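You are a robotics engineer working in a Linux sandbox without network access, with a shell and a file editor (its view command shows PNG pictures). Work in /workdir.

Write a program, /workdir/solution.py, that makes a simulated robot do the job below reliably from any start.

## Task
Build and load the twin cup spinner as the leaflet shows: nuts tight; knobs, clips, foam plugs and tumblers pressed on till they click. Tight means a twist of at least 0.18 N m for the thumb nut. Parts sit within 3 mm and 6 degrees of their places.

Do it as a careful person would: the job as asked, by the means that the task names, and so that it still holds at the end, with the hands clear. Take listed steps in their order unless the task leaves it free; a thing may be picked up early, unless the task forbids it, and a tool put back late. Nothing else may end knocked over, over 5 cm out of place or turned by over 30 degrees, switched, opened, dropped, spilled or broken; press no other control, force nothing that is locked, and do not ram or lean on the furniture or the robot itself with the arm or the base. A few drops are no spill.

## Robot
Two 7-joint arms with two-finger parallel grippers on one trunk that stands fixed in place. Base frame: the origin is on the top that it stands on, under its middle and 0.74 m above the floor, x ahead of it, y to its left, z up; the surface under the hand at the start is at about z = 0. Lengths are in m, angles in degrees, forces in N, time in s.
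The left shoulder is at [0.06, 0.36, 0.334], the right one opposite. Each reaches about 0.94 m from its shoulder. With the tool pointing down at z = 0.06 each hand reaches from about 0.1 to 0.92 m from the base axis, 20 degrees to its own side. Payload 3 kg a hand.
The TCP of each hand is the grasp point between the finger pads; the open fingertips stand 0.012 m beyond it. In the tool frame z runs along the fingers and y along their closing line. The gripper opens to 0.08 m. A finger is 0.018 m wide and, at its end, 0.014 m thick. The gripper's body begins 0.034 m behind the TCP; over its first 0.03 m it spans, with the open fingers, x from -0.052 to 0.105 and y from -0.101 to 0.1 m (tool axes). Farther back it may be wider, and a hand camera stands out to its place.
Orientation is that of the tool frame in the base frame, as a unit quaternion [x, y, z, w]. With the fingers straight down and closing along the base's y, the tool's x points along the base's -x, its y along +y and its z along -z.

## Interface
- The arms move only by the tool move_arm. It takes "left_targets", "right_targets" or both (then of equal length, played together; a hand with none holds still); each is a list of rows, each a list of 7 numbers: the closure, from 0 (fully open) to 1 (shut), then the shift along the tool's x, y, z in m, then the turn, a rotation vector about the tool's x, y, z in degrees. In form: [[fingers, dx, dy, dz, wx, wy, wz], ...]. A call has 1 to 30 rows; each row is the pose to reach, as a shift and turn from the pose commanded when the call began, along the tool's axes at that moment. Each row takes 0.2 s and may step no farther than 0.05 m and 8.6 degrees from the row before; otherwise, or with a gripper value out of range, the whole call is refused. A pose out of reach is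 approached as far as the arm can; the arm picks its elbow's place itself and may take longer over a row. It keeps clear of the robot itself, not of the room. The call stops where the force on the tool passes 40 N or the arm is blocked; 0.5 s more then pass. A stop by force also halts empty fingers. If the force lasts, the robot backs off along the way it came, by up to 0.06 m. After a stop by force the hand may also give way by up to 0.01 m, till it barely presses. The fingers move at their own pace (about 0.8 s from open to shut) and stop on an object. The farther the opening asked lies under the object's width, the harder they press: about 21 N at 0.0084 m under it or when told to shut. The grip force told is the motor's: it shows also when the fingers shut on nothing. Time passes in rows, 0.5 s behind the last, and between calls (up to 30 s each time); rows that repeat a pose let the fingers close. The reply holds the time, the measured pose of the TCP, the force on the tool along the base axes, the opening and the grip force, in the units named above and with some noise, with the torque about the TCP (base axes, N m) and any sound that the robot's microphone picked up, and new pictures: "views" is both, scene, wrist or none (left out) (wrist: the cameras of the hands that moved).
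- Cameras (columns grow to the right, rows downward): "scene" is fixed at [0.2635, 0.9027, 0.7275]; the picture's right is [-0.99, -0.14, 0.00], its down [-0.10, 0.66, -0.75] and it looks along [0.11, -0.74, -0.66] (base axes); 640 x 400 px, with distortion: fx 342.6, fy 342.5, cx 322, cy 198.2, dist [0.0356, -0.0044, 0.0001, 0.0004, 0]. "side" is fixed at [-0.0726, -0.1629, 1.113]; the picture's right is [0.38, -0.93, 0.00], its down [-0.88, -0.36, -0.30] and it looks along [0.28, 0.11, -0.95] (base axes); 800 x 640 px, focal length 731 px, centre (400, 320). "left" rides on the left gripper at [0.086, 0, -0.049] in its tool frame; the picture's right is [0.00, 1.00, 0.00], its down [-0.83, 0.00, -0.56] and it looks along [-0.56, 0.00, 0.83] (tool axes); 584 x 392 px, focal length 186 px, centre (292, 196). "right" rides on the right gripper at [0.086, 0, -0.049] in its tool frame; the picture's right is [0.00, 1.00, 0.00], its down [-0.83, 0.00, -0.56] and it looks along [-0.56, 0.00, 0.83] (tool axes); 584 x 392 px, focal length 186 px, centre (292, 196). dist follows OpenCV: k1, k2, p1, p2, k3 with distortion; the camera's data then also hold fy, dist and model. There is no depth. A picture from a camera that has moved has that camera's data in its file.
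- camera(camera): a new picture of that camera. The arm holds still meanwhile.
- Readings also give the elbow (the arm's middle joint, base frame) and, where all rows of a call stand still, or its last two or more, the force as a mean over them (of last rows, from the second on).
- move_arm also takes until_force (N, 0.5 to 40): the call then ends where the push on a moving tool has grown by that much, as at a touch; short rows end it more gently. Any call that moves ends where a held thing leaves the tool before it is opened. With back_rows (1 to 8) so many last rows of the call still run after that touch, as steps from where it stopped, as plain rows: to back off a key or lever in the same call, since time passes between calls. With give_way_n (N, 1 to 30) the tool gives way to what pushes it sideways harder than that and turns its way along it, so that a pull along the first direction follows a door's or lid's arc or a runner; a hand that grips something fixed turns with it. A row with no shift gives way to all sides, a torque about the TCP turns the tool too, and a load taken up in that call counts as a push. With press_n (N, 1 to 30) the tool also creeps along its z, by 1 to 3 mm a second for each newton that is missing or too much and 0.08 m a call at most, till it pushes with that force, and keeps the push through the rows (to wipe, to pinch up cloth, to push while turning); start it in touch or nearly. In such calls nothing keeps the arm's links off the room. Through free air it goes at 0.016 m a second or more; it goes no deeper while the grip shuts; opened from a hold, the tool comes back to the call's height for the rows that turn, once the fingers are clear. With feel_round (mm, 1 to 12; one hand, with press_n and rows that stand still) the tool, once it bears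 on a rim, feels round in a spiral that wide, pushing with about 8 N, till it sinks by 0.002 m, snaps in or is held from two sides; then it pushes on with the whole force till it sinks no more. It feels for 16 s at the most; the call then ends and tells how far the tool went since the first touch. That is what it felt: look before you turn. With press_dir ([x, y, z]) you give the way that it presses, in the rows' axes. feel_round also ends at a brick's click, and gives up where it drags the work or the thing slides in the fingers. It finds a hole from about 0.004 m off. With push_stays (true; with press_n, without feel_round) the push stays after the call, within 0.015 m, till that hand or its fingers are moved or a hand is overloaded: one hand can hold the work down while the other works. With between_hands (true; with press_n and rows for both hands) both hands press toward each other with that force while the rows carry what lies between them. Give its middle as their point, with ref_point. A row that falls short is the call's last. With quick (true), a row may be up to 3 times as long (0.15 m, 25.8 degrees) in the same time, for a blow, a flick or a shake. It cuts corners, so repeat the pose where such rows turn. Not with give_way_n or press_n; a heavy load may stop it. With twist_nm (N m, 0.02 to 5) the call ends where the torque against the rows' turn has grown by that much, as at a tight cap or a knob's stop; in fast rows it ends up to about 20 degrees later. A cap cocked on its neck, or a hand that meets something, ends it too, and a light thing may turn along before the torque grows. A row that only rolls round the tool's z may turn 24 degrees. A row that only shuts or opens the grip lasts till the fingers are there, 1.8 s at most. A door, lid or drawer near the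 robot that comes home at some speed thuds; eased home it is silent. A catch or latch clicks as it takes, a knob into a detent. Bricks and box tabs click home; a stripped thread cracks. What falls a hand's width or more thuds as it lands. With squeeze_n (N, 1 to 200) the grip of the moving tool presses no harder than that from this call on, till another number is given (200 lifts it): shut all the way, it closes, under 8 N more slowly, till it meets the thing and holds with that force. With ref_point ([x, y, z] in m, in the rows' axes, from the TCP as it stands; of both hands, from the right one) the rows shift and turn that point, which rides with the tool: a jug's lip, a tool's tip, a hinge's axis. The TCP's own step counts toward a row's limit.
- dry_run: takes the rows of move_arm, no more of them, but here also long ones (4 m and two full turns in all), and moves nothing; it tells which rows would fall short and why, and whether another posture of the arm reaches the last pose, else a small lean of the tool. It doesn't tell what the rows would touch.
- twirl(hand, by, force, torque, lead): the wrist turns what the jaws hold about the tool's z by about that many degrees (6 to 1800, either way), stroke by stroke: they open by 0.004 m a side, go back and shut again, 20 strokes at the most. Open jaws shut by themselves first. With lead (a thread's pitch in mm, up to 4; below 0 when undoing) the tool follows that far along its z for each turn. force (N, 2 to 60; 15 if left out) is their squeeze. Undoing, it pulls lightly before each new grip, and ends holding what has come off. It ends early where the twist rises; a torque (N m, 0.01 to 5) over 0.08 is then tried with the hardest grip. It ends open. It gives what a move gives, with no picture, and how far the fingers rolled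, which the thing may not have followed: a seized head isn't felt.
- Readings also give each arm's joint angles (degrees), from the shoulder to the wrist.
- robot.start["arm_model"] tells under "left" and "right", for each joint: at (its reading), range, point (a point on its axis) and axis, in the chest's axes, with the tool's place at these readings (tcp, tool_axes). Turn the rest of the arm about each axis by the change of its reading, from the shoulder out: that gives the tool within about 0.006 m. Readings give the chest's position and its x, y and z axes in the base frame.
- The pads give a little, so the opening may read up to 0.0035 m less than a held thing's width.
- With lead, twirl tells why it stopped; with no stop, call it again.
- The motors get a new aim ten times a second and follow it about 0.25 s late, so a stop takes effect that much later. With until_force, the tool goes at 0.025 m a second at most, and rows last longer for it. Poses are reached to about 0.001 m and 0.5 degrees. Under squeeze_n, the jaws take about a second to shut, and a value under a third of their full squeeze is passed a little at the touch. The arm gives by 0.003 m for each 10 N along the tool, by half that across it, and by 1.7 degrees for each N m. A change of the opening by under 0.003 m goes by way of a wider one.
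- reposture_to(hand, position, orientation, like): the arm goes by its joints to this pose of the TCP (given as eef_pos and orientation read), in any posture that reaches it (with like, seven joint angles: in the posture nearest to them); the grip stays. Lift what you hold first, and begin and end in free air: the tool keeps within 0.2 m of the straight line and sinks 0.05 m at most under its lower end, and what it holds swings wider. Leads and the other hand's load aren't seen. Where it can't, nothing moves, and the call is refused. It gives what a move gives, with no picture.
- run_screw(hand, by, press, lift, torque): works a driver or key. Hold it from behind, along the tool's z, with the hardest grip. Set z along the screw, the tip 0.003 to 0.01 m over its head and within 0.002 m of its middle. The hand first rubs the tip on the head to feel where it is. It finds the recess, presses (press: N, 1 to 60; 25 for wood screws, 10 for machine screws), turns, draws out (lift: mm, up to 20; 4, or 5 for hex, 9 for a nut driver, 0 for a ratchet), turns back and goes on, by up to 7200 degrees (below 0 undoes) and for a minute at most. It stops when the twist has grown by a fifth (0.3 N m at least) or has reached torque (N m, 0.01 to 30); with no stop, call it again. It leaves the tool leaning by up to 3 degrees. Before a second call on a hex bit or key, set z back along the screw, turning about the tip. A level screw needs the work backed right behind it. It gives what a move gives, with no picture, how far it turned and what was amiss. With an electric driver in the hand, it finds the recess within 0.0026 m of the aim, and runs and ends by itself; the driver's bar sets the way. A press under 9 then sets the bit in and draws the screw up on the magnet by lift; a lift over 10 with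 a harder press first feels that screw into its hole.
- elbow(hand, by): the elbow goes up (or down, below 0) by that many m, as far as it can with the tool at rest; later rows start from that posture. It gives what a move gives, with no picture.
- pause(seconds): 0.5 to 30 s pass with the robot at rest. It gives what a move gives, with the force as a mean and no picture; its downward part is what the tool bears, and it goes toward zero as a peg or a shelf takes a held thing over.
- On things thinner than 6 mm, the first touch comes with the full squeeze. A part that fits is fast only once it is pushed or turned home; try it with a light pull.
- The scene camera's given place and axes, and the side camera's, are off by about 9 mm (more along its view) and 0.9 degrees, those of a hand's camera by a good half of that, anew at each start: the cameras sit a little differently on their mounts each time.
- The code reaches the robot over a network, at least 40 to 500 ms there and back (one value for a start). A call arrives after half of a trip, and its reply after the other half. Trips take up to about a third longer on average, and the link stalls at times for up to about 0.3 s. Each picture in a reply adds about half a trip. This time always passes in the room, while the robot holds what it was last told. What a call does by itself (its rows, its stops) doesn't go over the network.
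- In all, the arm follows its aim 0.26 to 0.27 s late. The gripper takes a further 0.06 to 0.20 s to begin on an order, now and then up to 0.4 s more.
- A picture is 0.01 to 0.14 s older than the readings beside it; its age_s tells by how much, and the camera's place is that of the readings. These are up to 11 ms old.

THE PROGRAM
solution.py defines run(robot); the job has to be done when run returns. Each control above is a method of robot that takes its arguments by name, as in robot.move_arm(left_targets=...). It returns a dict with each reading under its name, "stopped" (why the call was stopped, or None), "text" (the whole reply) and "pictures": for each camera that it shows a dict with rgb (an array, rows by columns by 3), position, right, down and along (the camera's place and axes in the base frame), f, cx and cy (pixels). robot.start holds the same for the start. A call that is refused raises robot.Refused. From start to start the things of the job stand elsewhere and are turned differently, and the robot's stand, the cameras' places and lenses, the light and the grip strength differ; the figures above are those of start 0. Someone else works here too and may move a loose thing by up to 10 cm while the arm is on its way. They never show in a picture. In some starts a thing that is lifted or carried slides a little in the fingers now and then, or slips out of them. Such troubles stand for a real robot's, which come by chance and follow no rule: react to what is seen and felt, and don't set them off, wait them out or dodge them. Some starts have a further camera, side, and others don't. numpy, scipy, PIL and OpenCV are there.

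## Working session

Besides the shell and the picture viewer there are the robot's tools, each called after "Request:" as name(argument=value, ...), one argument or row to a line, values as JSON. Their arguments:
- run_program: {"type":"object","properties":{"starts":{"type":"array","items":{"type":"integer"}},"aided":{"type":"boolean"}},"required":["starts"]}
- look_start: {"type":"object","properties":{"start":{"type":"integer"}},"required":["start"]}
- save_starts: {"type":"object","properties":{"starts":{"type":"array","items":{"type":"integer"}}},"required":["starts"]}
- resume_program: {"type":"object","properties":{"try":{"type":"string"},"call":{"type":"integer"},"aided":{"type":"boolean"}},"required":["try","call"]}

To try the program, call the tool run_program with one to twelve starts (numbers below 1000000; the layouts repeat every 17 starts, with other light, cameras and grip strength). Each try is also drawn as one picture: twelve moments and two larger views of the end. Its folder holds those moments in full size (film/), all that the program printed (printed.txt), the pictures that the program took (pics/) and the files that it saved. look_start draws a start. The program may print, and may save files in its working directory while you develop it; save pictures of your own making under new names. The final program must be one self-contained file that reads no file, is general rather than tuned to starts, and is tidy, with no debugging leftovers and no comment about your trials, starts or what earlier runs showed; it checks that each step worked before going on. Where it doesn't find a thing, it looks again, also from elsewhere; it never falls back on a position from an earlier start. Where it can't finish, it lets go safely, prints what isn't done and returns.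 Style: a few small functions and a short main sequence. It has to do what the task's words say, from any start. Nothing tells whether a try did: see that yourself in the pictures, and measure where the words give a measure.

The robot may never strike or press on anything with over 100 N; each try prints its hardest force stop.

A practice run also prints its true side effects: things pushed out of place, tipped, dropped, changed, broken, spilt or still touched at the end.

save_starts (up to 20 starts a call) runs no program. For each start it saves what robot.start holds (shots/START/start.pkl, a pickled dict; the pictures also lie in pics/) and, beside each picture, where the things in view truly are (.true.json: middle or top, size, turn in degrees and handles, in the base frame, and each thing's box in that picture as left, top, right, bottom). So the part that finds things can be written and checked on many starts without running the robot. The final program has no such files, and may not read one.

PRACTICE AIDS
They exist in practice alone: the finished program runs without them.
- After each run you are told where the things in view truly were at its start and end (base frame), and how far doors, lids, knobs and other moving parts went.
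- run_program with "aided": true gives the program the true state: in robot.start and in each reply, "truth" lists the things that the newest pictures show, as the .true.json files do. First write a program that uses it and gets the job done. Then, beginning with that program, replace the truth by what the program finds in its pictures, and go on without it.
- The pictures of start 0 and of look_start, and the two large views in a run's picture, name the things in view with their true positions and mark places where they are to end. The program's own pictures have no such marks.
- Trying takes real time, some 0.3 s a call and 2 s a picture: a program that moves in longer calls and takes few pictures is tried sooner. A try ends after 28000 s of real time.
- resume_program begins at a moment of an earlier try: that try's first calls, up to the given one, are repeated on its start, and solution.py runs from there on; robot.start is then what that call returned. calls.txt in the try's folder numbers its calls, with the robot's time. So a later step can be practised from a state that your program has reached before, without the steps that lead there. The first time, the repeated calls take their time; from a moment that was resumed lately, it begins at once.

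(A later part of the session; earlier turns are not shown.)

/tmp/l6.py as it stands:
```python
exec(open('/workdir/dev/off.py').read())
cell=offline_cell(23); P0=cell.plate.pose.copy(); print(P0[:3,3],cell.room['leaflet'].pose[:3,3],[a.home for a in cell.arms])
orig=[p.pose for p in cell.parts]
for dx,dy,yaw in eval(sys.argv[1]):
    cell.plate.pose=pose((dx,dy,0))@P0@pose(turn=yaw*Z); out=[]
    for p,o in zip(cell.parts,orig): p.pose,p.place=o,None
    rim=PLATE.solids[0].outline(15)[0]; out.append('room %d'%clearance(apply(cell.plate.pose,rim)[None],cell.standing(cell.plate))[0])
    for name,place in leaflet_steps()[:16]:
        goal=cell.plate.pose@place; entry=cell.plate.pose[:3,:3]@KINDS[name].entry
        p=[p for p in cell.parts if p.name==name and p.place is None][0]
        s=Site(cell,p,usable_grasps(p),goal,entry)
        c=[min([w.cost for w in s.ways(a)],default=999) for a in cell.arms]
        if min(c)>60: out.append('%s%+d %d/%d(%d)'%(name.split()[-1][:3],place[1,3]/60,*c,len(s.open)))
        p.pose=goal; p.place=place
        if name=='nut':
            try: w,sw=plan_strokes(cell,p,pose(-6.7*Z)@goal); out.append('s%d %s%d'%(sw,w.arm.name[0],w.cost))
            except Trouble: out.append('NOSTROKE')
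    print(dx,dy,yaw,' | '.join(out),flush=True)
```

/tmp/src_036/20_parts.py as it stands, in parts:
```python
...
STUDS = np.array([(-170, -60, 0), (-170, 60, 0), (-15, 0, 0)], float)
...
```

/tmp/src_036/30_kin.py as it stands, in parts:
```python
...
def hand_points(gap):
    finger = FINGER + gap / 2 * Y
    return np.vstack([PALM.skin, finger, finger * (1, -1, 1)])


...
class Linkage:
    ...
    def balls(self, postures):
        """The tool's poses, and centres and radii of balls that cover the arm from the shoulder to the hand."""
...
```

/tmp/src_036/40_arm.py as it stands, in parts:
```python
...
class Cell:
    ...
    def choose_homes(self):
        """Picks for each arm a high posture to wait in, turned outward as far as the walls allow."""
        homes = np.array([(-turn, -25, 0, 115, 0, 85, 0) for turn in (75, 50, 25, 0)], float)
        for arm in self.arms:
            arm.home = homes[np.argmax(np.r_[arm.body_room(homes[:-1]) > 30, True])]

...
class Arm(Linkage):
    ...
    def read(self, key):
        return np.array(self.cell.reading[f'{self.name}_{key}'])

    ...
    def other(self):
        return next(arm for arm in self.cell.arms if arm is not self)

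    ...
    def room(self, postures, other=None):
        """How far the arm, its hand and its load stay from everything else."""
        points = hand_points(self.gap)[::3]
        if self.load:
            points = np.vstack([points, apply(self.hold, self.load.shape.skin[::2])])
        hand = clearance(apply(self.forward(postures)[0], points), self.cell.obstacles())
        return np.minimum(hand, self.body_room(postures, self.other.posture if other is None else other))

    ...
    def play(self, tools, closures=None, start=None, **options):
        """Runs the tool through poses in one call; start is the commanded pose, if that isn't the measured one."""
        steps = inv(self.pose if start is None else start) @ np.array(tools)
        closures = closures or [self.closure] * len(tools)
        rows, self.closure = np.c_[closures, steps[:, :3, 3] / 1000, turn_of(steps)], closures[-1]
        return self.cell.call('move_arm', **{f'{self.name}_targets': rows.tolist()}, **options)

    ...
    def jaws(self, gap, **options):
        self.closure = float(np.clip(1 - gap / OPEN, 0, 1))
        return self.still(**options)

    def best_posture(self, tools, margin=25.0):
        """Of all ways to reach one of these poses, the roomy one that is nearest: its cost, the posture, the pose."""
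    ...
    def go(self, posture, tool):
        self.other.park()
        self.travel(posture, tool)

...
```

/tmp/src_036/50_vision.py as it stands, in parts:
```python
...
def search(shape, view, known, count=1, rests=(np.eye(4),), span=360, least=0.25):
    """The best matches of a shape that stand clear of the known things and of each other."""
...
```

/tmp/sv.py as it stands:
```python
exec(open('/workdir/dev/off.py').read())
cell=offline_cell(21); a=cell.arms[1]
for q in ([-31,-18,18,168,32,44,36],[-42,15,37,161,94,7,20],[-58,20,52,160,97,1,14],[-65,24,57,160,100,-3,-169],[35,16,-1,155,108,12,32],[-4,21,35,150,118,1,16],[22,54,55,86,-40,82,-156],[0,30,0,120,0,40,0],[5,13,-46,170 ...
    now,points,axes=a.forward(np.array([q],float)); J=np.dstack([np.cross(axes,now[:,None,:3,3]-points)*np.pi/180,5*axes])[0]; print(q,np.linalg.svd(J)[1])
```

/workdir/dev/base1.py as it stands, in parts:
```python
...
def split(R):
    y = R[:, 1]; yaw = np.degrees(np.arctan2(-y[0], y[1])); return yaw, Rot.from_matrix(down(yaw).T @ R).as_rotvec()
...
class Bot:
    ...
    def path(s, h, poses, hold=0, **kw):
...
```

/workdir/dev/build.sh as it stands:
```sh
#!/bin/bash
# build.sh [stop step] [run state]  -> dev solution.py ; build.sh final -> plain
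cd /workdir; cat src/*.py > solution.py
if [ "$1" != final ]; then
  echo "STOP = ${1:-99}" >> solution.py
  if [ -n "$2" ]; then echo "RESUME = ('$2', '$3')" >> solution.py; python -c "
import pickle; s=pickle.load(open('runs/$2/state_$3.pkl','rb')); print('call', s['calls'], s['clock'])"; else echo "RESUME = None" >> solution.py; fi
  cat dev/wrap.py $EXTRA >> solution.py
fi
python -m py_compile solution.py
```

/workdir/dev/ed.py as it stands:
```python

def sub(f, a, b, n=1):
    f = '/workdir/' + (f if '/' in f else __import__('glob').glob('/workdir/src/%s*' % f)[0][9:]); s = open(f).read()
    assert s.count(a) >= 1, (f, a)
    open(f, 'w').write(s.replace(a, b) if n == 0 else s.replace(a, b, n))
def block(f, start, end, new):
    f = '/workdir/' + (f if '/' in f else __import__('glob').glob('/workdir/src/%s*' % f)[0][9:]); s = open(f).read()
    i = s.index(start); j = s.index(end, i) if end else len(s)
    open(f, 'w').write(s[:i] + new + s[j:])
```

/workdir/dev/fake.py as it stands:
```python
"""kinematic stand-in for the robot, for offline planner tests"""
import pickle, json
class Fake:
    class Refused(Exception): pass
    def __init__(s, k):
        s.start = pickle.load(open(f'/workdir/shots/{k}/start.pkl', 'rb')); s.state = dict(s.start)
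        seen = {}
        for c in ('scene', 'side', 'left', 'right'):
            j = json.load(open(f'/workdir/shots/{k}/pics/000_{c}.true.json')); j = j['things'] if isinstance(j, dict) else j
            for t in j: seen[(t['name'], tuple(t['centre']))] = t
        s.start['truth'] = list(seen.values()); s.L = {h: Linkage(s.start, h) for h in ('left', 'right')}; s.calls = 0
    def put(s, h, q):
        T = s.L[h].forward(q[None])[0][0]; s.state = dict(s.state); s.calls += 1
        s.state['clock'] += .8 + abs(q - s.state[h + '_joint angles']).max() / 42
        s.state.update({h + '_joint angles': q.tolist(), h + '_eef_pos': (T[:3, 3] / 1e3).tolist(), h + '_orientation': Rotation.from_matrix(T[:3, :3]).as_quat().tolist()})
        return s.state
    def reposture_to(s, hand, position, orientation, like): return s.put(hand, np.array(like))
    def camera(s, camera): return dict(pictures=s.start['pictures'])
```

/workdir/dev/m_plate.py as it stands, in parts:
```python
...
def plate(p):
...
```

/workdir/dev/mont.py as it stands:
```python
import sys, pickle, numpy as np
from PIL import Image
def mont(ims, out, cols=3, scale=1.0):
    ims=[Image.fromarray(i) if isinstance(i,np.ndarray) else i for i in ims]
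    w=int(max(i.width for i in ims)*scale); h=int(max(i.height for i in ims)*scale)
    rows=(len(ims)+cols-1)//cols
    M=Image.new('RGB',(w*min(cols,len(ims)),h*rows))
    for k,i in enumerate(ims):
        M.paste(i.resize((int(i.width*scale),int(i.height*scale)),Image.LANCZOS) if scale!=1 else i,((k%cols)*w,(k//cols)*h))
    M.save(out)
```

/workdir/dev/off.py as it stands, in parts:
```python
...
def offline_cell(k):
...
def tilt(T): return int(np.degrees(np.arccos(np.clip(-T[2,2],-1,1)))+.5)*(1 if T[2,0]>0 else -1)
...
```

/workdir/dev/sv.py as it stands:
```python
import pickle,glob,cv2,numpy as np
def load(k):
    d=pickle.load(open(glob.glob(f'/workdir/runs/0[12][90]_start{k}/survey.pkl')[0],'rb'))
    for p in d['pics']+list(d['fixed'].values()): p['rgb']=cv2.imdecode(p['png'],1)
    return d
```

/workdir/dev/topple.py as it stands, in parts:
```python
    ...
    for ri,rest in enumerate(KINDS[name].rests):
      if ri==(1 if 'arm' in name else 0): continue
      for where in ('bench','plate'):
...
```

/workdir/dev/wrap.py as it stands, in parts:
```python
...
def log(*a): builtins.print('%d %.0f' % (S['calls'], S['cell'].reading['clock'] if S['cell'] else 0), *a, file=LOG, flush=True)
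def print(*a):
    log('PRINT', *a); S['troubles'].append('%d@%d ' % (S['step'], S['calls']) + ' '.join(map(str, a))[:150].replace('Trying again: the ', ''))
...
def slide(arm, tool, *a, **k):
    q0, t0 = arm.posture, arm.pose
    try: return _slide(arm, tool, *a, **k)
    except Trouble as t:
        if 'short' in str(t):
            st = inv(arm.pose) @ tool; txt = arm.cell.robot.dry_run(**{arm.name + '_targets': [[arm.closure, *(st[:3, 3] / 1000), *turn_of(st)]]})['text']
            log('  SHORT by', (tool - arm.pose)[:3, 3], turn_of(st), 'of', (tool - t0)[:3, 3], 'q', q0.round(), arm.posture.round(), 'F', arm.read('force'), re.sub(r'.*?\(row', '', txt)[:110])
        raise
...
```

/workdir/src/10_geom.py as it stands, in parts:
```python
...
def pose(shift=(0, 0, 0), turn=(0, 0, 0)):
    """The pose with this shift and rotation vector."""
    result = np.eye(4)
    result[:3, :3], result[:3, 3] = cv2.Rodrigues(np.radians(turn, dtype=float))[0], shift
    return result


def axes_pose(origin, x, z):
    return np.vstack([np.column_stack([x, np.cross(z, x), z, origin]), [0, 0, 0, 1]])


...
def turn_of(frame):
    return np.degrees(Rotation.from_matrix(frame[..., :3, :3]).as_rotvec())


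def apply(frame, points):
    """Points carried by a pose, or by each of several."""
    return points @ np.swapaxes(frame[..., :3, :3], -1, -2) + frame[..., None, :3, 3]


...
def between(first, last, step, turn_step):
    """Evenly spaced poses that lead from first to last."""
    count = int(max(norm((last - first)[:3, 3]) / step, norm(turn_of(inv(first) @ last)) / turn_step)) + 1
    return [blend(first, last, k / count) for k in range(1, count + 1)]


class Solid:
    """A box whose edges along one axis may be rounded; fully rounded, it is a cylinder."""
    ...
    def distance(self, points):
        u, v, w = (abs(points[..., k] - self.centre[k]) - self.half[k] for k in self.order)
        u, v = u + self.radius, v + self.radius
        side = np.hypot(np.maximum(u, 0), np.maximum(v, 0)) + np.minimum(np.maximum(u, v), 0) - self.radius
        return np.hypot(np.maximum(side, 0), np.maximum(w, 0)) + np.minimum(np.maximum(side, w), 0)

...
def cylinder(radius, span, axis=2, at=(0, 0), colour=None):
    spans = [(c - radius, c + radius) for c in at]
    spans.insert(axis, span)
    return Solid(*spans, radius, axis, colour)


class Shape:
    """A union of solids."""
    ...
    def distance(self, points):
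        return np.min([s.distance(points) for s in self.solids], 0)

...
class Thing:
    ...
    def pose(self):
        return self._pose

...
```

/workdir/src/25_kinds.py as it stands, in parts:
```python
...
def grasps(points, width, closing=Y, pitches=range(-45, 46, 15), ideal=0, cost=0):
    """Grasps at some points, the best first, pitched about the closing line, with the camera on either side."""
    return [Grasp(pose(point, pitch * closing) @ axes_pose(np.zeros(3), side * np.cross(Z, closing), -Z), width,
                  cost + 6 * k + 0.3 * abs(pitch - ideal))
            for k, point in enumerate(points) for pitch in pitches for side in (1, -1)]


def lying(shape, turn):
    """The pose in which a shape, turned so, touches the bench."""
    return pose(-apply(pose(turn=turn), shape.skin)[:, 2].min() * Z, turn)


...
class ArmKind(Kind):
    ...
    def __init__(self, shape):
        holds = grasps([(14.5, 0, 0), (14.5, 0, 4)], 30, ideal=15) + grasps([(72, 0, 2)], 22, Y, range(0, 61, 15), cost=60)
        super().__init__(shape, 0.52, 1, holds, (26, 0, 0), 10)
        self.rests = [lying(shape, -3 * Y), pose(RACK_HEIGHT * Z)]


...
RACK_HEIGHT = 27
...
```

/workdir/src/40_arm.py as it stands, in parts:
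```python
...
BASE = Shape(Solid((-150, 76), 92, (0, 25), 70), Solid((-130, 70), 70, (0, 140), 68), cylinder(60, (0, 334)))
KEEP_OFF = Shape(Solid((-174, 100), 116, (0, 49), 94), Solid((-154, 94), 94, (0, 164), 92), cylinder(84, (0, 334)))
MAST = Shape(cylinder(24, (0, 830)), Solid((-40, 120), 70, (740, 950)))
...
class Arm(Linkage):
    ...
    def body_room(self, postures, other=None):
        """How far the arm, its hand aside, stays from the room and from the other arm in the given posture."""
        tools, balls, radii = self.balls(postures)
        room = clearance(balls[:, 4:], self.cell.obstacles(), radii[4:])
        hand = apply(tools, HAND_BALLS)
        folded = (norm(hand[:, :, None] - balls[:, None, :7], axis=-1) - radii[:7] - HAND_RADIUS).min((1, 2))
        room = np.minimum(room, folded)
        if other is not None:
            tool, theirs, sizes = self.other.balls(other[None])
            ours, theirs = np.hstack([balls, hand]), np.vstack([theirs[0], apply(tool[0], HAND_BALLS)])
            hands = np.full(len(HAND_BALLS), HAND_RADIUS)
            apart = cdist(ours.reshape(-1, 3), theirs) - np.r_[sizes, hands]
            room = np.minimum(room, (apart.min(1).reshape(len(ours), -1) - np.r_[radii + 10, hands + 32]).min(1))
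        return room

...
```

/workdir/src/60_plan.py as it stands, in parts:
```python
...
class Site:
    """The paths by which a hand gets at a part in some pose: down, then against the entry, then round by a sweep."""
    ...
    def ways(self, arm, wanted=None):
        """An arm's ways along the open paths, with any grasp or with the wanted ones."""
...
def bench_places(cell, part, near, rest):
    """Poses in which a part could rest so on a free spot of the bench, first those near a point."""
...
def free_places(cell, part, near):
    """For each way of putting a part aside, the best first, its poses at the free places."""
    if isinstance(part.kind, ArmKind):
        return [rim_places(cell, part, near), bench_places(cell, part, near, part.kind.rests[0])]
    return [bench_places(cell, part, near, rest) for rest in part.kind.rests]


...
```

View /workdir/runs/037_start57/film.png

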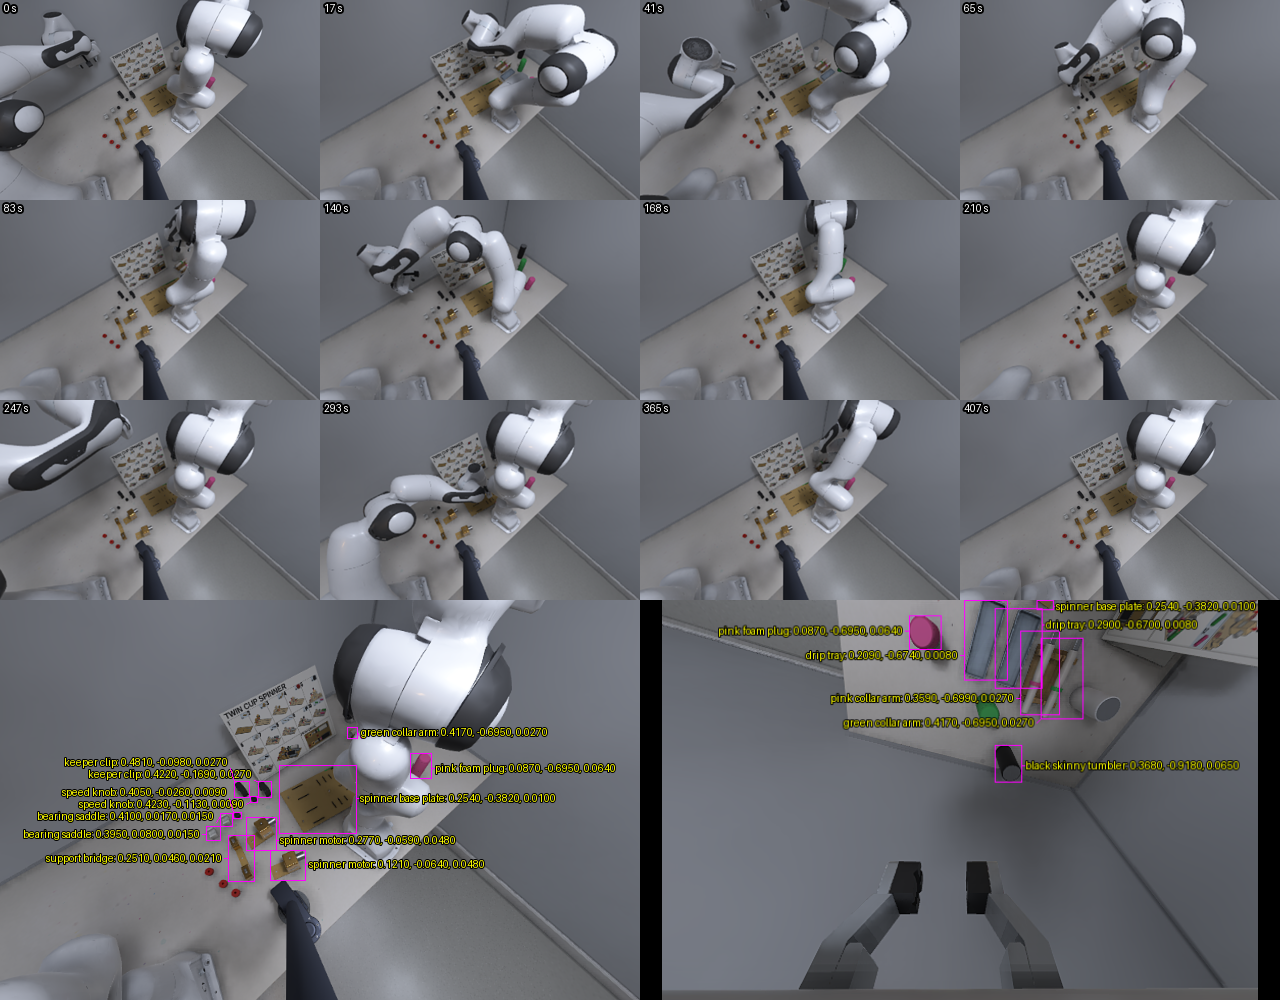

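```bash
cd /workdir; export OMP_NUM_THREADS=1; python - <<'E'
exec(open('dev/ed.py').read())
sub('25',"self.rests = [lying(shape, -3 * Y), pose(RACK_HEIGHT * Z)]","self.rests = [pose(RACK_HEIGHT * Z), lying(shape, -3 * Y)]")
sub('60',"bench_places(cell, part, near, part.kind.rests[0])]","bench_places(cell, part, near, part.kind.rests[1])]")
E
sed -i "s/if ri==(1 if 'arm' in name else 0): continue/if ri==0: continue/" dev/topple.py
cat > /tmp/x.py <<'E'

import json
def probe(cell, origin):
    """moves the hands against the robot's own margins and notes where they stop"""
    out=[]; rng=np.random.default_rng(int(abs(cell.robot.start['left_eef_pos'][0])*1e4))
    for it in range(70):
        arm=cell.arms[it%4==3]; own=arm.name=='right'; base=cell.arms[1].points[1]*(1,1,0)
        for _ in range(200):
            a=np.radians(rng.uniform(-40,75) if not own else rng.uniform(-80,80)); d=np.array([np.cos(a),np.sin(a),0])
            R=pose(turn=rng.uniform(0,360)*Z)@pose(turn=rng.uniform(-45,45)*Y)@axes_pose(0*Z,-X,-Z)
            T=pose(base+d*330+rng.uniform(40,110)*Z)@R
            c,q,t=arm.best_posture(T[None],12)
            if q is not None: break
        else: continue
        try:
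            arm.jaws(40); arm.go(q,t); goal=pose(-d*200)@t
            st=inv(arm.pose)@goal
            for _ in range(2): r=arm.play(between(arm.pose,goal,12,7)[:28])
            st=inv(arm.pose)@goal
            txt=cell.robot.dry_run(**{arm.name+'_targets':[[arm.closure,*(st[:3,3]/1000),*turn_of(st)]]})['text']
            out.append((arm.name,arm.posture,arm.other.posture,arm.pose,txt,r['stopped'])); log('probe',arm.name,arm.posture,re.sub(r'.*?\(row','',txt)[:60],r['stopped'])
            arm.slide(t)
        except Trouble as e: log('T',e)
        pickle.dump(out,open('probe.pkl','wb'))
    raise KeyboardInterrupt
def survey(cell):
    cell.room={'leaflet':block('leaflet',(520,2000),2000,280)}; cell.plate.pose=None
    cell.choose_homes(); probe(cell,None)
E
python - <<'E'
exec(open('/workdir/dev/off.py').read())
for k in range(17,34):
    c=offline_cell(k); b=np.array([60,-360,0]); print(k%17,sorted((int(norm((p.centre-b)[:2])),p.name,int(p.shape.size[2])) for p in c.parts if p.shape.size[2]>35)[:3], int(c.room['leaflet'].pose[0,3]), int(c.room['leaflet'].pose[1,3]))
E
```

```text
0 [(187, 'pink plug', 126), (268, 'green plug', 126), (294, 'black tumbler', 130)] 475 86
1 [(187, 'pink plug', 126), (284, 'black tumbler', 130), (320, 'green plug', 126)] 521 84
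2 [(211, 'motor', 96), (373, 'motor', 96), (385, 'bridge', 42)] 488 -424
3 [(299, 'pink plug', 126), (358, 'green plug', 126), (432, 'motor', 96)] 517 -220
4 [(263, 'motor', 96), (342, 'motor', 96), (443, 'bridge', 42)] 514 -417
5 [(273, 'motor', 96), (373, 'motor', 96), (418, 'bridge', 42)] 519 -435
6 [(302, 'motor', 96), (334, 'pink plug', 126), (369, 'motor', 96)] 467 -386
7 [(191, 'black tumbler', 130), (198, 'pink plug', 126), (312, 'white tumbler', 130)] 502 84
8 [(387, 'motor', 96), (437, 'pink plug', 126), (442, 'motor', 96)] 515 -309
9 [(275, 'motor', 96), (340, 'motor', 96), (433, 'bridge', 42)] 517 -429
10 [(274, 'motor', 96), (343, 'motor', 96), (414, 'bridge', 42)] 521 -420
11 [(354, 'pink plug', 126), (379, 'green plug', 126), (433, 'motor', 96)] 521 -220
12 [(312, 'motor', 96), (378, 'motor', 96), (383, 'pink plug', 126)] 500 -424
13 [(294, 'motor', 96), (387, 'motor', 96), (433, 'bridge', 42)] 514 -447
14 [(369, 'pink plug', 126), (378, 'green plug', 126), (415, 'motor', 96)] 459 -269
15 [(280, 'motor', 96), (342, 'motor', 96), (436, 'bridge', 42)] 511 -433
16 [(360, 'pink plug', 126), (364, 'green plug', 126), (464, 'black tumbler', 130)] 521 -220
```

```bash
cd /workdir; cat > /tmp/x.py <<'E'

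def probe(cell, origin):
    """moves the hands against the robot's own margins and notes where they stop"""
    out=[]; rng=np.random.default_rng(3); own='25' not in __import__('os').getcwd()[-3:]; log(__import__('os').getcwd())
    for it in range(48):
        arm=cell.arms[own]; base=cell.arms[1].points[1]*(1,1,0)
        for _ in range(200):
            a=np.radians(rng.uniform(-15,85) if not own else rng.uniform(-80,80)); d=np.array([np.cos(a),np.sin(a),0])
            R=pose(turn=rng.uniform(0,360)*Z)@pose(turn=rng.uniform(-40,40)*Y)@axes_pose(0*Z,-X,-Z)
            T=pose(base+d*260+rng.uniform(45,100)*Z)@R
            c,q,t=arm.best_posture(T[None],12)
            if q is not None and arm.room(q[None],arm.other.home)[0]>30: break
        else: continue
        try:
            arm.jaws(40); arm.go(q,t); goal=pose(-d*150)@t
            r=arm.play(between(arm.pose,goal,20,7)); r=arm.play(between(arm.pose,goal,30,7))
            st=inv(arm.pose)@goal
            txt=cell.robot.dry_run(**{arm.name+'_targets':[[arm.closure,*(st[:3,3]/1000),*turn_of(st)]]})['text']
            out.append((arm.name,arm.posture,arm.other.posture,arm.pose,txt,r['stopped'])); log('probe',arm.name,arm.posture,re.sub(r'.*?\(row','',txt)[:60],r['stopped'])
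            arm.slide(t,45)
        except Trouble as e: log('T',e)
        pickle.dump(out,open('probe.pkl','wb'))
    raise KeyboardInterrupt
def survey(cell):
    cell.room={'leaflet':block('leaflet',(490,2000),2000,280),'low':block('low',(0,2000),2000,22)}; cell.plate.pose=None
    cell.choose_homes(); probe(cell,None)
E
sed -i "s/own='25' not in __import__('os').getcwd()\[-3:\]; log(__import__('os').getcwd())/own=OWN/" /tmp/x.py; python - <<'E'
import pickle,glob
for f in sorted(glob.glob('/workdir/shots/*/start.pkl')):
    k=int(f.split('/')[3])
    if k%17==8: s=pickle.load(open(f,'rb')); print(k,s['left_eef_pos'],s['right_eef_pos'],list(s['pictures']))
E
ls runs/037_start6 | head -20; head -3 runs/037_start6/calls.txt
```

```text
8 [0.5503, -0.1023, 0.3352] [0.3439, -0.4836, 0.3065] ['scene', 'right', 'left', 'side']
calls.txt
film
film.png
log.txt
looks.pkl
pics
printed.txt
solution.py
1 3.2 s reposture_to
2 4.6 s reposture_to
3 6.8 s reposture_to
```

```bash
cd /workdir; sed -i "s/rng=np.random.default_rng(3); own=OWN/rng=np.random.default_rng(int(cell.robot.start['pictures']['left']['rgb'].sum()))/; s/arm=cell.arms\[own\]; base/own=it<22; arm=cell.arms[own]; base/" /tmp/x.py; EXTRA=/tmp/x.py dev/build.sh 0
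```

```text
(no output)
```

Request:
run_program(
  starts=[8,25],
)

```text
start 8: the program ran to its end; ended at 482 s after 301 calls; force stops 9, the hardest at 40 N; side effects: none; picture: runs/038_start8/film.png
truly, at the start (base frame, m): spinner base plate middle [0.365, -0.32, 0.01], turned -98.0 degrees; support bridge middle [0.308, 0.109, 0.021], turned -91.0 degrees; spinner motor middle [0.184, 0.006, 0.048], turned -90.0 degrees; bearing saddle middle [0.548, 0.013, 0.015], turned -102.0 degrees; drip tray middle [0.155, -0.617, 0.008], turned -83.0 degrees; pink collar arm middle [0.449, -0.631, 0.027], turned -180.0 degrees; spinner motor middle [0.334, -0.014, 0.048], turned -100.0 degrees; bearing saddle middle [0.457, 0.152, 0.015], turned -125.0 degrees; drip tray middle [0.357, -0.612, 0.008], turned -77.0 degrees; green collar arm middle [0.507, -0.63, 0.027], turned 0.0 degrees; speed knob middle [0.415, -0.049, 0.009], turned -87.0 degrees; keeper clip middle [0.485, -0.057, 0.027], turned -109.0 degrees; pink foam plug middle [0.24, -0.759, 0.064], turned -65.0 degrees; black skinny tumbler middle [0.391, -0.872, 0.065], turned -124.0 degrees; speed knob middle [0.401, 0.025, 0.009], turned -84.0 degrees; keeper clip middle [0.478, 0.009, 0.027], turned -77.0 degrees
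truly, at the end (base frame, m): spinner base plate middle [0.365, -0.32, 0.01], turned -98.0 degrees; support bridge middle [0.308, 0.109, 0.021], turned -91.0 degrees; spinner motor middle [0.184, 0.006, 0.048], turned -90.0 degrees; bearing saddle middle [0.548, 0.013, 0.015], turned -102.0 degrees; drip tray middle [0.155, -0.617, 0.008], turned -83.0 degrees; pink collar arm middle [0.449, -0.631, 0.027], turned -180.0 degrees; spinner motor middle [0.334, -0.014, 0.048], turned -100.0 degrees; bearing saddle middle [0.457, 0.152, 0.015], turned -125.0 degrees; drip tray middle [0.357, -0.612, 0.008], turned -77.0 degrees; green collar arm middle [0.507, -0.63, 0.027], turned 0.0 degrees; speed knob middle [0.415, -0.049, 0.009], turned -87.0 degrees; keeper clip middle [0.485, -0.057, 0.027], turned -109.0 degrees; pink foam plug middle [0.24, -0.759, 0.064], turned -65.0 degrees; black skinny tumbler middle [0.391, -0.872, 0.065], turned -124.0 degrees; speed knob middle [0.401, 0.025, 0.009], turned -84.0 degrees; keeper clip middle [0.478, 0.009, 0.027], turned -77.0 degrees
step 0 cpu 16 MB 100 |

start 25: the program ran to its end; ended at 475 s after 363 calls; force stops 4, the hardest at 65 N; side effects: none; picture: runs/038_start25/film.png
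truly, at the start (base frame, m): spinner base plate middle [0.365, -0.32, 0.01], turned -98.0 degrees; support bridge middle [0.308, 0.109, 0.021], turned -91.0 degrees; spinner motor middle [0.184, 0.006, 0.048], turned -90.0 degrees; bearing saddle middle [0.548, 0.013, 0.015], turned -102.0 degrees; drip tray middle [0.155, -0.617, 0.008], turned -83.0 degrees; pink collar arm middle [0.449, -0.631, 0.027], turned -180.0 degrees; spinner motor middle [0.334, -0.014, 0.048], turned -100.0 degrees; bearing saddle middle [0.457, 0.152, 0.015], turned -125.0 degrees; drip tray middle [0.357, -0.612, 0.008], turned -77.0 degrees; green collar arm middle [0.507, -0.63, 0.027], turned 0.0 degrees; speed knob middle [0.415, -0.049, 0.009], turned -87.0 degrees; keeper clip middle [0.485, -0.057, 0.027], turned -109.0 degrees; pink foam plug middle [0.24, -0.759, 0.064], turned -65.0 degrees; black skinny tumbler middle [0.391, -0.872, 0.065], turned -124.0 degrees; speed knob middle [0.401, 0.025, 0.009], turned -84.0 degrees; keeper clip middle [0.478, 0.009, 0.027], turned -77.0 degrees
truly, at the end (base frame, m): spinner base plate middle [0.365, -0.32, 0.01], turned -98.0 degrees; support bridge middle [0.308, 0.109, 0.021], turned -91.0 degrees; spinner motor middle [0.184, 0.006, 0.048], turned -90.0 degrees; bearing saddle middle [0.548, 0.013, 0.015], turned -102.0 degrees; drip tray middle [0.155, -0.617, 0.008], turned -83.0 degrees; pink collar arm middle [0.449, -0.631, 0.027], turned -180.0 degrees; spinner motor middle [0.276, -0.017, 0.054], turned -71.0 degrees; bearing saddle middle [0.457, 0.152, 0.015], turned -125.0 degrees; drip tray middle [0.357, -0.612, 0.008], turned -77.0 degrees; green collar arm middle [0.507, -0.63, 0.027], turned 0.0 degrees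; speed knob middle [0.434, -0.072, 0.009], turned -52.0 degrees; keeper clip middle [0.485, -0.057, 0.027], turned -109.0 degrees; pink foam plug middle [0.24, -0.759, 0.064], turned -65.0 degrees; black skinny tumbler middle [0.391, -0.872, 0.065], turned -124.0 degrees; speed knob middle [0.41, 0.021, 0.009], turned -57.0 degrees; keeper clip middle [0.478, 0.009, 0.027], turned -77.0 degrees
step 0 cpu 19 MB 100 |
```

```bash
cd /workdir; export OMP_NUM_THREADS=1; cat > /tmp/sc2.py <<'E'
exec(open('/workdir/dev/off.py').read())
cell=offline_cell(25); base=[t for t in cell.fixtures if t.name=='base'][1]
D=[d for s in (8,25) for d in pickle.load(open('runs/038_start%d/probe.pkl'%s,'rb'))]
for name,q,qo,T,txt,st in D:
    if st or 'would meet' not in txt: continue
    arm=cell.arms[name=='right']; tools,balls,radii=arm.balls(q[None]); H=hand_points(40); hp=apply(T,H)
    dh=base.shape.distance(apply(inv(base.pose),hp)); k=dh.argmin(); db=base.shape.distance(apply(inv(base.pose),balls[0,7:]))-radii[7:]
    if name=='left': t2,b2,r2=arm.other.balls(qo[None])
    else: b2,r2=balls[:,:5],radii[:5]
    Dm=cdist(balls[0,7:],b2[0])-radii[7:,None]-r2; Dh=cdist(hp,b2[0])-r2
    print(name[0],q.astype(int)[[0,3,5]],re.search('would meet the (.*?);',txt).group(1)[:5],'| hand-base %d'%dh[k],H[k].astype(int),apply(inv(base.pose),hp[k])[0].astype(int),'| wrist-base %d b%d'%(db.min(),db.argmin()+7),'| w-sh %d'%Dm.min(),np.array(np.unravel_index(Dm.argmin(),Dm.shape))+(7,0),'h-sh %d'%Dh.min())
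E
python /tmp/sc2.py
```

```text
r [-22 173 100] robot | hand-base 29 [106 -16 -34] [ 15  88 193] | wrist-base 37 b10 | w-sh -32 [10  1] h-sh 50
r [-141  164    0] robot | hand-base 83 [106 -16 -72] [120 -96 111] | wrist-base 78 b15 | w-sh -7 [7 4] h-sh 98
r [-117  160  -22] robot | hand-base 21 [ 20 -99 -34] [ 66 -63 127] | wrist-base 90 b17 | w-sh -7 [7 4] h-sh 53
r [  2 162 -12] robot | hand-base 35 [106  16 -72] [ 80  68 140] | wrist-base 94 b15 | w-sh -7 [7 4] h-sh 109
r [-22 168 -11] robot | hand-base 21 [  20 -101  -62] [ 54 -74 135] | wrist-base 72 b15 | w-sh -7 [7 4] h-sh 82
r [-162  163  -15] robot | hand-base 17 [  -7 -103  -73] [ 18 -86 138] | wrist-base 81 b17 | w-sh -7 [7 4] h-sh 66
r [ 78 168  -7] robot | hand-base 38 [-30  91 -73] [107 -14 144] | wrist-base 64 b15 | w-sh -7 [7 4] h-sh 70
r [100 163  -4] robot | hand-base 61 [106 -16 -72] [126  38 133] | wrist-base 81 b15 | w-sh -7 [7 4] h-sh 99
r [ 87 163 -14] robot | hand-base 23 [ -20 -101 -108] [ 92   4 146] | wrist-base 80 b17 | w-sh -7 [7 4] h-sh 80
r [ 98 167 -10] robot | hand-base 52 [  26   98 -132] [103  45 210] | wrist-base 80 b15 | w-sh -7 [7 4] h-sh 68
r [ 20 163 -14] robot | hand-base 39 [-30  91 -62] [  40 -100  151] | wrist-base 76 b15 | w-sh -7 [7 4] h-sh 54
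r [ 50 163 -16] robot | hand-base 27 [ 20 -99 -52] [ 71 -66 143] | wrist-base 82 b15 | w-sh -7 [7 4] h-sh 46
r [-44 173 -13] robot | hand-base 32 [  26   98 -132] [ 91 -15 223] | wrist-base 45 b12 | w-sh -7 [7 4] h-sh 66
r [-45 167 -10] robot | hand-base 16 [ 26  98 -62] [ 57 -65 140] | wrist-base 56 b15 | w-sh -7 [7 4] h-sh 90
r [109 162 -15] robot | hand-base 28 [-26 -98 -62] [ 31  94 140] | wrist-base 83 b17 | w-sh -7 [7 4] h-sh 81
r [-63 164 -15] robot | hand-base 19 [  -7 -103  -62] [ 24 -86 144] | wrist-base 81 b17 | w-sh -7 [7 4] h-sh 85
r [ 72 164 -15] robot | hand-base 28 [-20 101 -62] [ 87 -46 145] | wrist-base 83 b15 | w-sh -7 [7 4] h-sh 53
l [47 98  7] robot | hand-base 31 [ 19 100 -34] [100  12 106] | wrist-base 108 b17 | w-sh 69 [15  1] h-sh 82
l [ 67 126   6] robot | hand-base 33 [-53 -15 -46] [ 55  88 138] | wrist-base 77 b17 | w-sh 59 [16  1] h-sh 99
l [ 53 111  29] robot | hand-base 19 [106   8 -34] [ 71  55 137] | wrist-base 103 b8 | w-sh 60 [8 1] h-sh 87
l [112 115  41] other | hand-base 41 [106   8 -72] [ 77  81 128] | wrist-base 73 b15 | w-sh 13 [15  1] h-sh 111
l [73 95 -5] robot | hand-base 26 [-20 101 -97] [ 94  22 140] | wrist-base 74 b8 | w-sh 46 [15  1] h-sh 77
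l [ 71 114   2] robot | hand-base 27 [-22 -87 -34] [ 37  90 125] | wrist-base 49 b8 | w-sh 29 [8 1] h-sh 93
l [ 63 114  32] robot | hand-base 36 [-53  15 -46] [ 61  85 150] | wrist-base 73 b8 | w-sh 36 [8 1] h-sh 71
l [ 54 104  64] other | hand-base 26 [ 20 -99 -34] [ 80  54 139] | wrist-base 98 b8 | w-sh 38 [8 1] h-sh 70
l [ 72 121  29] robot | hand-base 30 [-20 101 -73] [ 75  66 141] | wrist-base 88 b15 | w-sh 35 [15  1] h-sh 76
l [ 73 126   8] robot | hand-base 16 [106  16 -34] [ 78  29 149] | wrist-base 70 b17 | w-sh 52 [16  1] h-sh 71
l [ 75 120  53] other | hand-base 30 [ -26  -98 -132] [ 16  88 211] | wrist-base 62 b15 | w-sh 10 [15  1] h-sh 81
l [ 72 120  24] robot | hand-base 31 [  5 101 -34] [ 75  69 127] | wrist-base 94 b17 | w-sh 39 [15  1] h-sh 52
l [ 88 124  28] robot | hand-base 32 [ -20 -101  -62] [ 60  81 148] | wrist-base 94 b17 | w-sh 43 [15  1] h-sh 65
l [ 65 117   8] robot | hand-base 30 [ 19 100 -34] [ 62  80 117] | wrist-base 116 b17 | w-sh 90 [12  1] h-sh 98
l [ 19 102  64] other | hand-base 30 [106  16 -46] [ 97  26 131] | wrist-base 82 b15 | w-sh 14 [15  1] h-sh 83
l [ 72 102  45] robot | hand-base 29 [  20 -101  -62] [ 91  41 134] | wrist-base 68 b8 | w-sh 23 [8 1] h-sh 70
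l [ 76 122  14] other | hand-base 15 [106  16 -34] [ 53  67 141] | wrist-base 83 b8 | w-sh 60 [8 1] h-sh 97
r [-76 173  80] robot | hand-base 23 [ 20  99 -34] [ 90 -26 124] | wrist-base 33 b10 | w-sh -32 [10  1] h-sh 84
r [-57 173  58] robot | hand-base 71 [-53 -15 -46] [ 61 126 157] | wrist-base 63 b12 | w-sh -7 [7 4] h-sh 111
r [-53 165 -21] robot | hand-base 31 [ 19 100 -34] [ 90  47 130] | wrist-base 92 b17 | w-sh -7 [7 4] h-sh 46
r [ -3 160 -18] robot | hand-base 27 [106 -16 -34] [ 24  94 121] | wrist-base 86 b17 | w-sh -7 [7 4] h-sh 97
r [-113  168   -8] robot | hand-base 33 [-53 -15 -70] [ 34 -98 140] | wrist-base 41 b15 | w-sh -7 [7 4] h-sh 77
r [-22 163 -13] robot | hand-base 69 [-30 -91 -62] [  2 137 152] | wrist-base 82 b15 | w-sh -7 [7 4] h-sh 66
r [-157  164    0] robot | hand-base 67 [ -30  -91 -132] [  69 -107  188] | wrist-base 75 b15 | w-sh -7 [7 4] h-sh 92
r [-101  164   -2] robot | hand-base 60 [ -26  -98 -132] [119  10 192] | wrist-base 75 b15 | w-sh -7 [7 4] h-sh 87
r [ -3 172  31] robot | hand-base 121 [-53  15 -46] [  42 -187  126] | wrist-base 69 b12 | w-sh -7 [7 4] h-sh 150
r [  8 172  51] robot | hand-base 86 [-53 -15 -46] [  86 -131  144] | wrist-base 65 b14 | w-sh -7 [7 4] h-sh 125
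r [103 161 -20] robot | hand-base 30 [ 19 100 -34] [ 85  54 133] | wrist-base 94 b17 | w-sh -7 [7 4] h-sh 47
r [ 94 173  45] robot | hand-base 89 [ 21 -98 -34] [153  44 134] | wrist-base 66 b14 | w-sh -7 [7 4] h-sh 101
r [-36 166 -16] robot | hand-base 13 [-30  91 -62] [ 13 -81 147] | wrist-base 52 b17 | w-sh -7 [7 4] h-sh 67
r [ 29 173  56] robot | hand-base 46 [106 -16 -34] [104 -21 180] | wrist-base 65 b12 | w-sh -7 [7 4] h-sh 82
r [-90 159 -20] robot | hand-base 21 [106 -16 -34] [ 81 -41 121] | wrist-base 95 b17 | w-sh -7 [7 4] h-sh 101
r [-66 165  -4] robot | hand-base 50 [-30 -91 -85] [110  46 147] | wrist-base 62 b15 | w-sh -7 [7 4] h-sh 82
r [-87 173  39] robot | hand-base 110 [-53  15 -46] [147 105 146] | wrist-base 63 b12 | w-sh -7 [7 4] h-sh 125
l [35 96 26] robot | hand-base 28 [ 19 100 -34] [ 92  36 116] | wrist-base 105 b17 | w-sh 58 [15  1] h-sh 70
l [ 61 121  44] other | hand-base 29 [ 26  98 -73] [ 15  97 147] | wrist-base 66 b15 | w-sh 15 [15  1] h-sh 85
l [107 119  26] other | hand-base 29 [ -26   98 -132] [ 76  45 210] | wrist-base 52 b15 | w-sh 8 [15  1] h-sh 57
l [ 50 102  41] other | hand-base 30 [-53  15 -46] [ 79  53 156] | wrist-base 64 b17 | w-sh 13 [16  1] h-sh 54
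l [39 84 48] other | hand-base 32 [-53 -15 -46] [102   5 128] | wrist-base 65 b8 | w-sh 16 [8 1] h-sh 78
l [37 78 32] robot | hand-base 27 [  7 103 -62] [ 97  -8 146] | wrist-base 90 b8 | w-sh 42 [15  1] h-sh 59
l [ 79 129   0] other | hand-base 0 [106  16 -34] [ 49  34 149] | wrist-base 75 b17 | w-sh 69 [16  1] h-sh 77
l [ 73 123  47] robot | hand-base 31 [  -7 -103  -62] [ 38  94 140] | wrist-base 97 b17 | w-sh 53 [15  1] h-sh 75
l [ 83 122  19] other | hand-base -4 [106 -16 -34] [ 35  42 164] | wrist-base 76 b8 | w-sh 58 [8 1] h-sh 67
l [27 78 84] other | hand-base 34 [-31  77 -62] [101 -25 145] | wrist-base 69 b17 | w-sh 22 [8 1] h-sh 73
l [ 78 128  -1] robot | hand-base 26 [ 20  99 -34] [ 25  93 123] | wrist-base 99 b17 | w-sh 77 [16  1] h-sh 85
l [33 66 77] other | hand-base 69 [-53  15 -46] [139  -7 144] | wrist-base 95 b8 | w-sh 29 [8 1] h-sh 103
l [ 64 130  28] robot | hand-base 31 [-20 101 -62] [ 40  93 139] | wrist-base 96 b17 | w-sh 57 [15  1] h-sh 78
l [ 46 112  44] robot | hand-base 30 [-20  99 -34] [ 77  66 109] | wrist-base 101 b17 | w-sh 47 [15  1] h-sh 72
l [ 70 127 -10] robot | hand-base 26 [ 22  87 -34] [ 10  95 140] | wrist-base 93 b17 | w-sh 77 [17  1] h-sh 56
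l [ 74 121  29] robot | hand-base 33 [  5 101 -34] [ 69  77 131] | wrist-base 95 b17 | w-sh 39 [15  1] h-sh 50
l [76 98 25] other | hand-base 28 [-20 101 -73] [ 96  17 140] | wrist-base 62 b8 | w-sh 15 [15  1] h-sh 70
l [ 53 102   7] robot | hand-base 31 [  5 101 -34] [ 99  22 131] | wrist-base 106 b17 | w-sh 56 [16  1] h-sh 52
l [ 78 116  48] robot | hand-base 13 [ -26   98 -132] [ 54  48 187] | wrist-base 32 b15 | w-sh 27 [15  1] h-sh 57
l [32 76 66] other | hand-base 39 [-53  15 -46] [109   6 129] | wrist-base 79 b8 | w-sh 22 [8 1] h-sh 93
l [44 85 31] other | hand-base 28 [-20 101 -73] [ 97   0 147] | wrist-base 84 b16 | w-sh 14 [15  1] h-sh 63
l [38 59 77] other | hand-base 30 [106 -16 -34] [100  -4 129] | wrist-base 91 b8 | w-sh 28 [8 1] h-sh 100
l [ 82 125  15] robot | hand-base 23 [-30 -91 -62] [-18  92 145] | wrist-base 58 b17 | w-sh 40 [15  1] h-sh 90
l [ 67 120  47] robot | hand-base 31 [   8 -101  -34] [ 41  93 106] | wrist-base 98 b8 | w-sh 64 [8 1] h-sh 83
l [28 83 73] other | hand-base 41 [-22  84 -34] [108 -29 128] | wrist-base 67 b17 | w-sh 11 [15  1] h-sh 61
```

```bash
cd /workdir; export OMP_NUM_THREADS=1; python - <<'E'
exec(open('dev/ed.py').read())
sub('40',"KEEP_OFF = Shape(Solid((-174, 100), 116, (0, 49), 94), Solid((-154, 94), 94, (0, 164), 92), cylinder(84, (0, 334)))",
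"MARGIN = 30  # that the robot keeps from itself\nKEEP_OFF = Shape(Solid((-180, 106), 122, (0, 55), 100), Solid((-160, 100), 100, (0, 165), 98), cylinder(90, (0, 334)))")
sub('40',"""            room = np.minimum(room, (apart.min(1).reshape(len(ours), -1) - np.r_[radii + 10, hands + 32]).min(1))""",
"""            room = np.minimum(room, (apart.min(1).reshape(len(ours), -1) - np.r_[radii, hands]).min(1) - MARGIN)""")
E
python /tmp/l6.py "[(45,-5,0),(55,-5,0),(65,-5,0),(75,-5,0),(45,0,8),(60,0,8)]" & cat > /tmp/w6.py <<'E'
exec(open('/workdir/dev/off.py').read())
cell=offline_cell(23); P=cell.plate.pose
for dx in (0,10,20,30):
  cell.plate.pose=pose((dx,0,0))@P
  for stud in STUDS:
    holds = [grasp for closing in (X, Y) for rise, pitches in ((23, (-15, 0, 15)), (25, (-30, 30))) for grasp in grasps([stud + rise * Z], 6, closing, pitches)]
    s=Site(cell,cell.plate,holds,cell.plate.pose)
    print(dx,stud,[min([(round(w.cost),tilt(w.path[0])) for w in s.ways(a)],default=None) for a in cell.arms],len(s.open))
E
python /tmp/w6.py; wait
```

```text
0 [-170.  -60.    0.] [(4, 15), (88, 30)] 12
0 [-170.   60.    0.] [(-6, 0), (14, -30)] 20
0 [-15.   0.   0.] [(179, -30), (100, -30)] 5
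10 [-170.  -60.    0.] [(0, 0), (82, 30)] 8
10 [-170.   60.    0.] [(-6, 0), (35, -30)] 20
10 [-15.   0.   0.] [None, (83, -30)] 7
20 [-170.  -60.    0.] [(0, 0), (156, -30)] 8
20 [-170.   60.    0.] [(-7, 0), (37, -15)] 18
20 [-15.   0.   0.] [(10, -30), (72, -30)] 18
30 [-170.  -60.    0.] [(1, 0), None] 6
30 [-170.   60.    0.] [(-8, 0), (30, -15)] 14
30 [-15.   0.   0.] [(2, -30), (60, 30)] 18
[ 250.6  -380.74    0.32] [ 467.57 -386.3     0.  ] [array([-75., -25.,   0., 115.,   0.,  85.,   0.]), array([-75., -25.,   0., 115.,   0.,  85.,   0.])]
45 -5 0 room 19 | bri+0 999/99(3) | s15 l42 | s75 l46 | s22 l91 | sad-1 183/96(2) | tra-1 999/69(13) | arm-1 999/80(3) | cli-1 999/190(2)
55 -5 0 room 21 | bri+0 999/86(3) | s15 l42 | s75 l45 | s22 l77 | sad-1 195/90(2) | tra-1 999/63(16) | arm-1 999/76(5) | cli-1 999/162(2)
65 -5 0 room 21 | bri+0 999/85(3) | s15 l49 | s75 l44 | s22 l63 | sad-1 207/85(2) | tra-1 999/72(17) | arm-1 999/73(9) | cli-1 999/135(2)
75 -5 0 room 20 | bri+0 999/77(4) | NOSTROKE | s75 l44 | s22 l62 | sad-1 64/80(16) | tra-1 999/65(17) | arm-1 84/70(25) | cli-1 999/125(6)
45 0 8 room 11 | bri+0 999/71(3) | s45 l49 | s75 l65 | s22 l83 | sad-1 136/103(2) | arm-1 999/66(9) | cli-1 999/195(1)
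60 0 8 room 8 | s45 l49 | s75 l56 | s22 l74 | sad-1 124/91(2) | arm-1 999/64(9) | cli-1 999/154(2)
```

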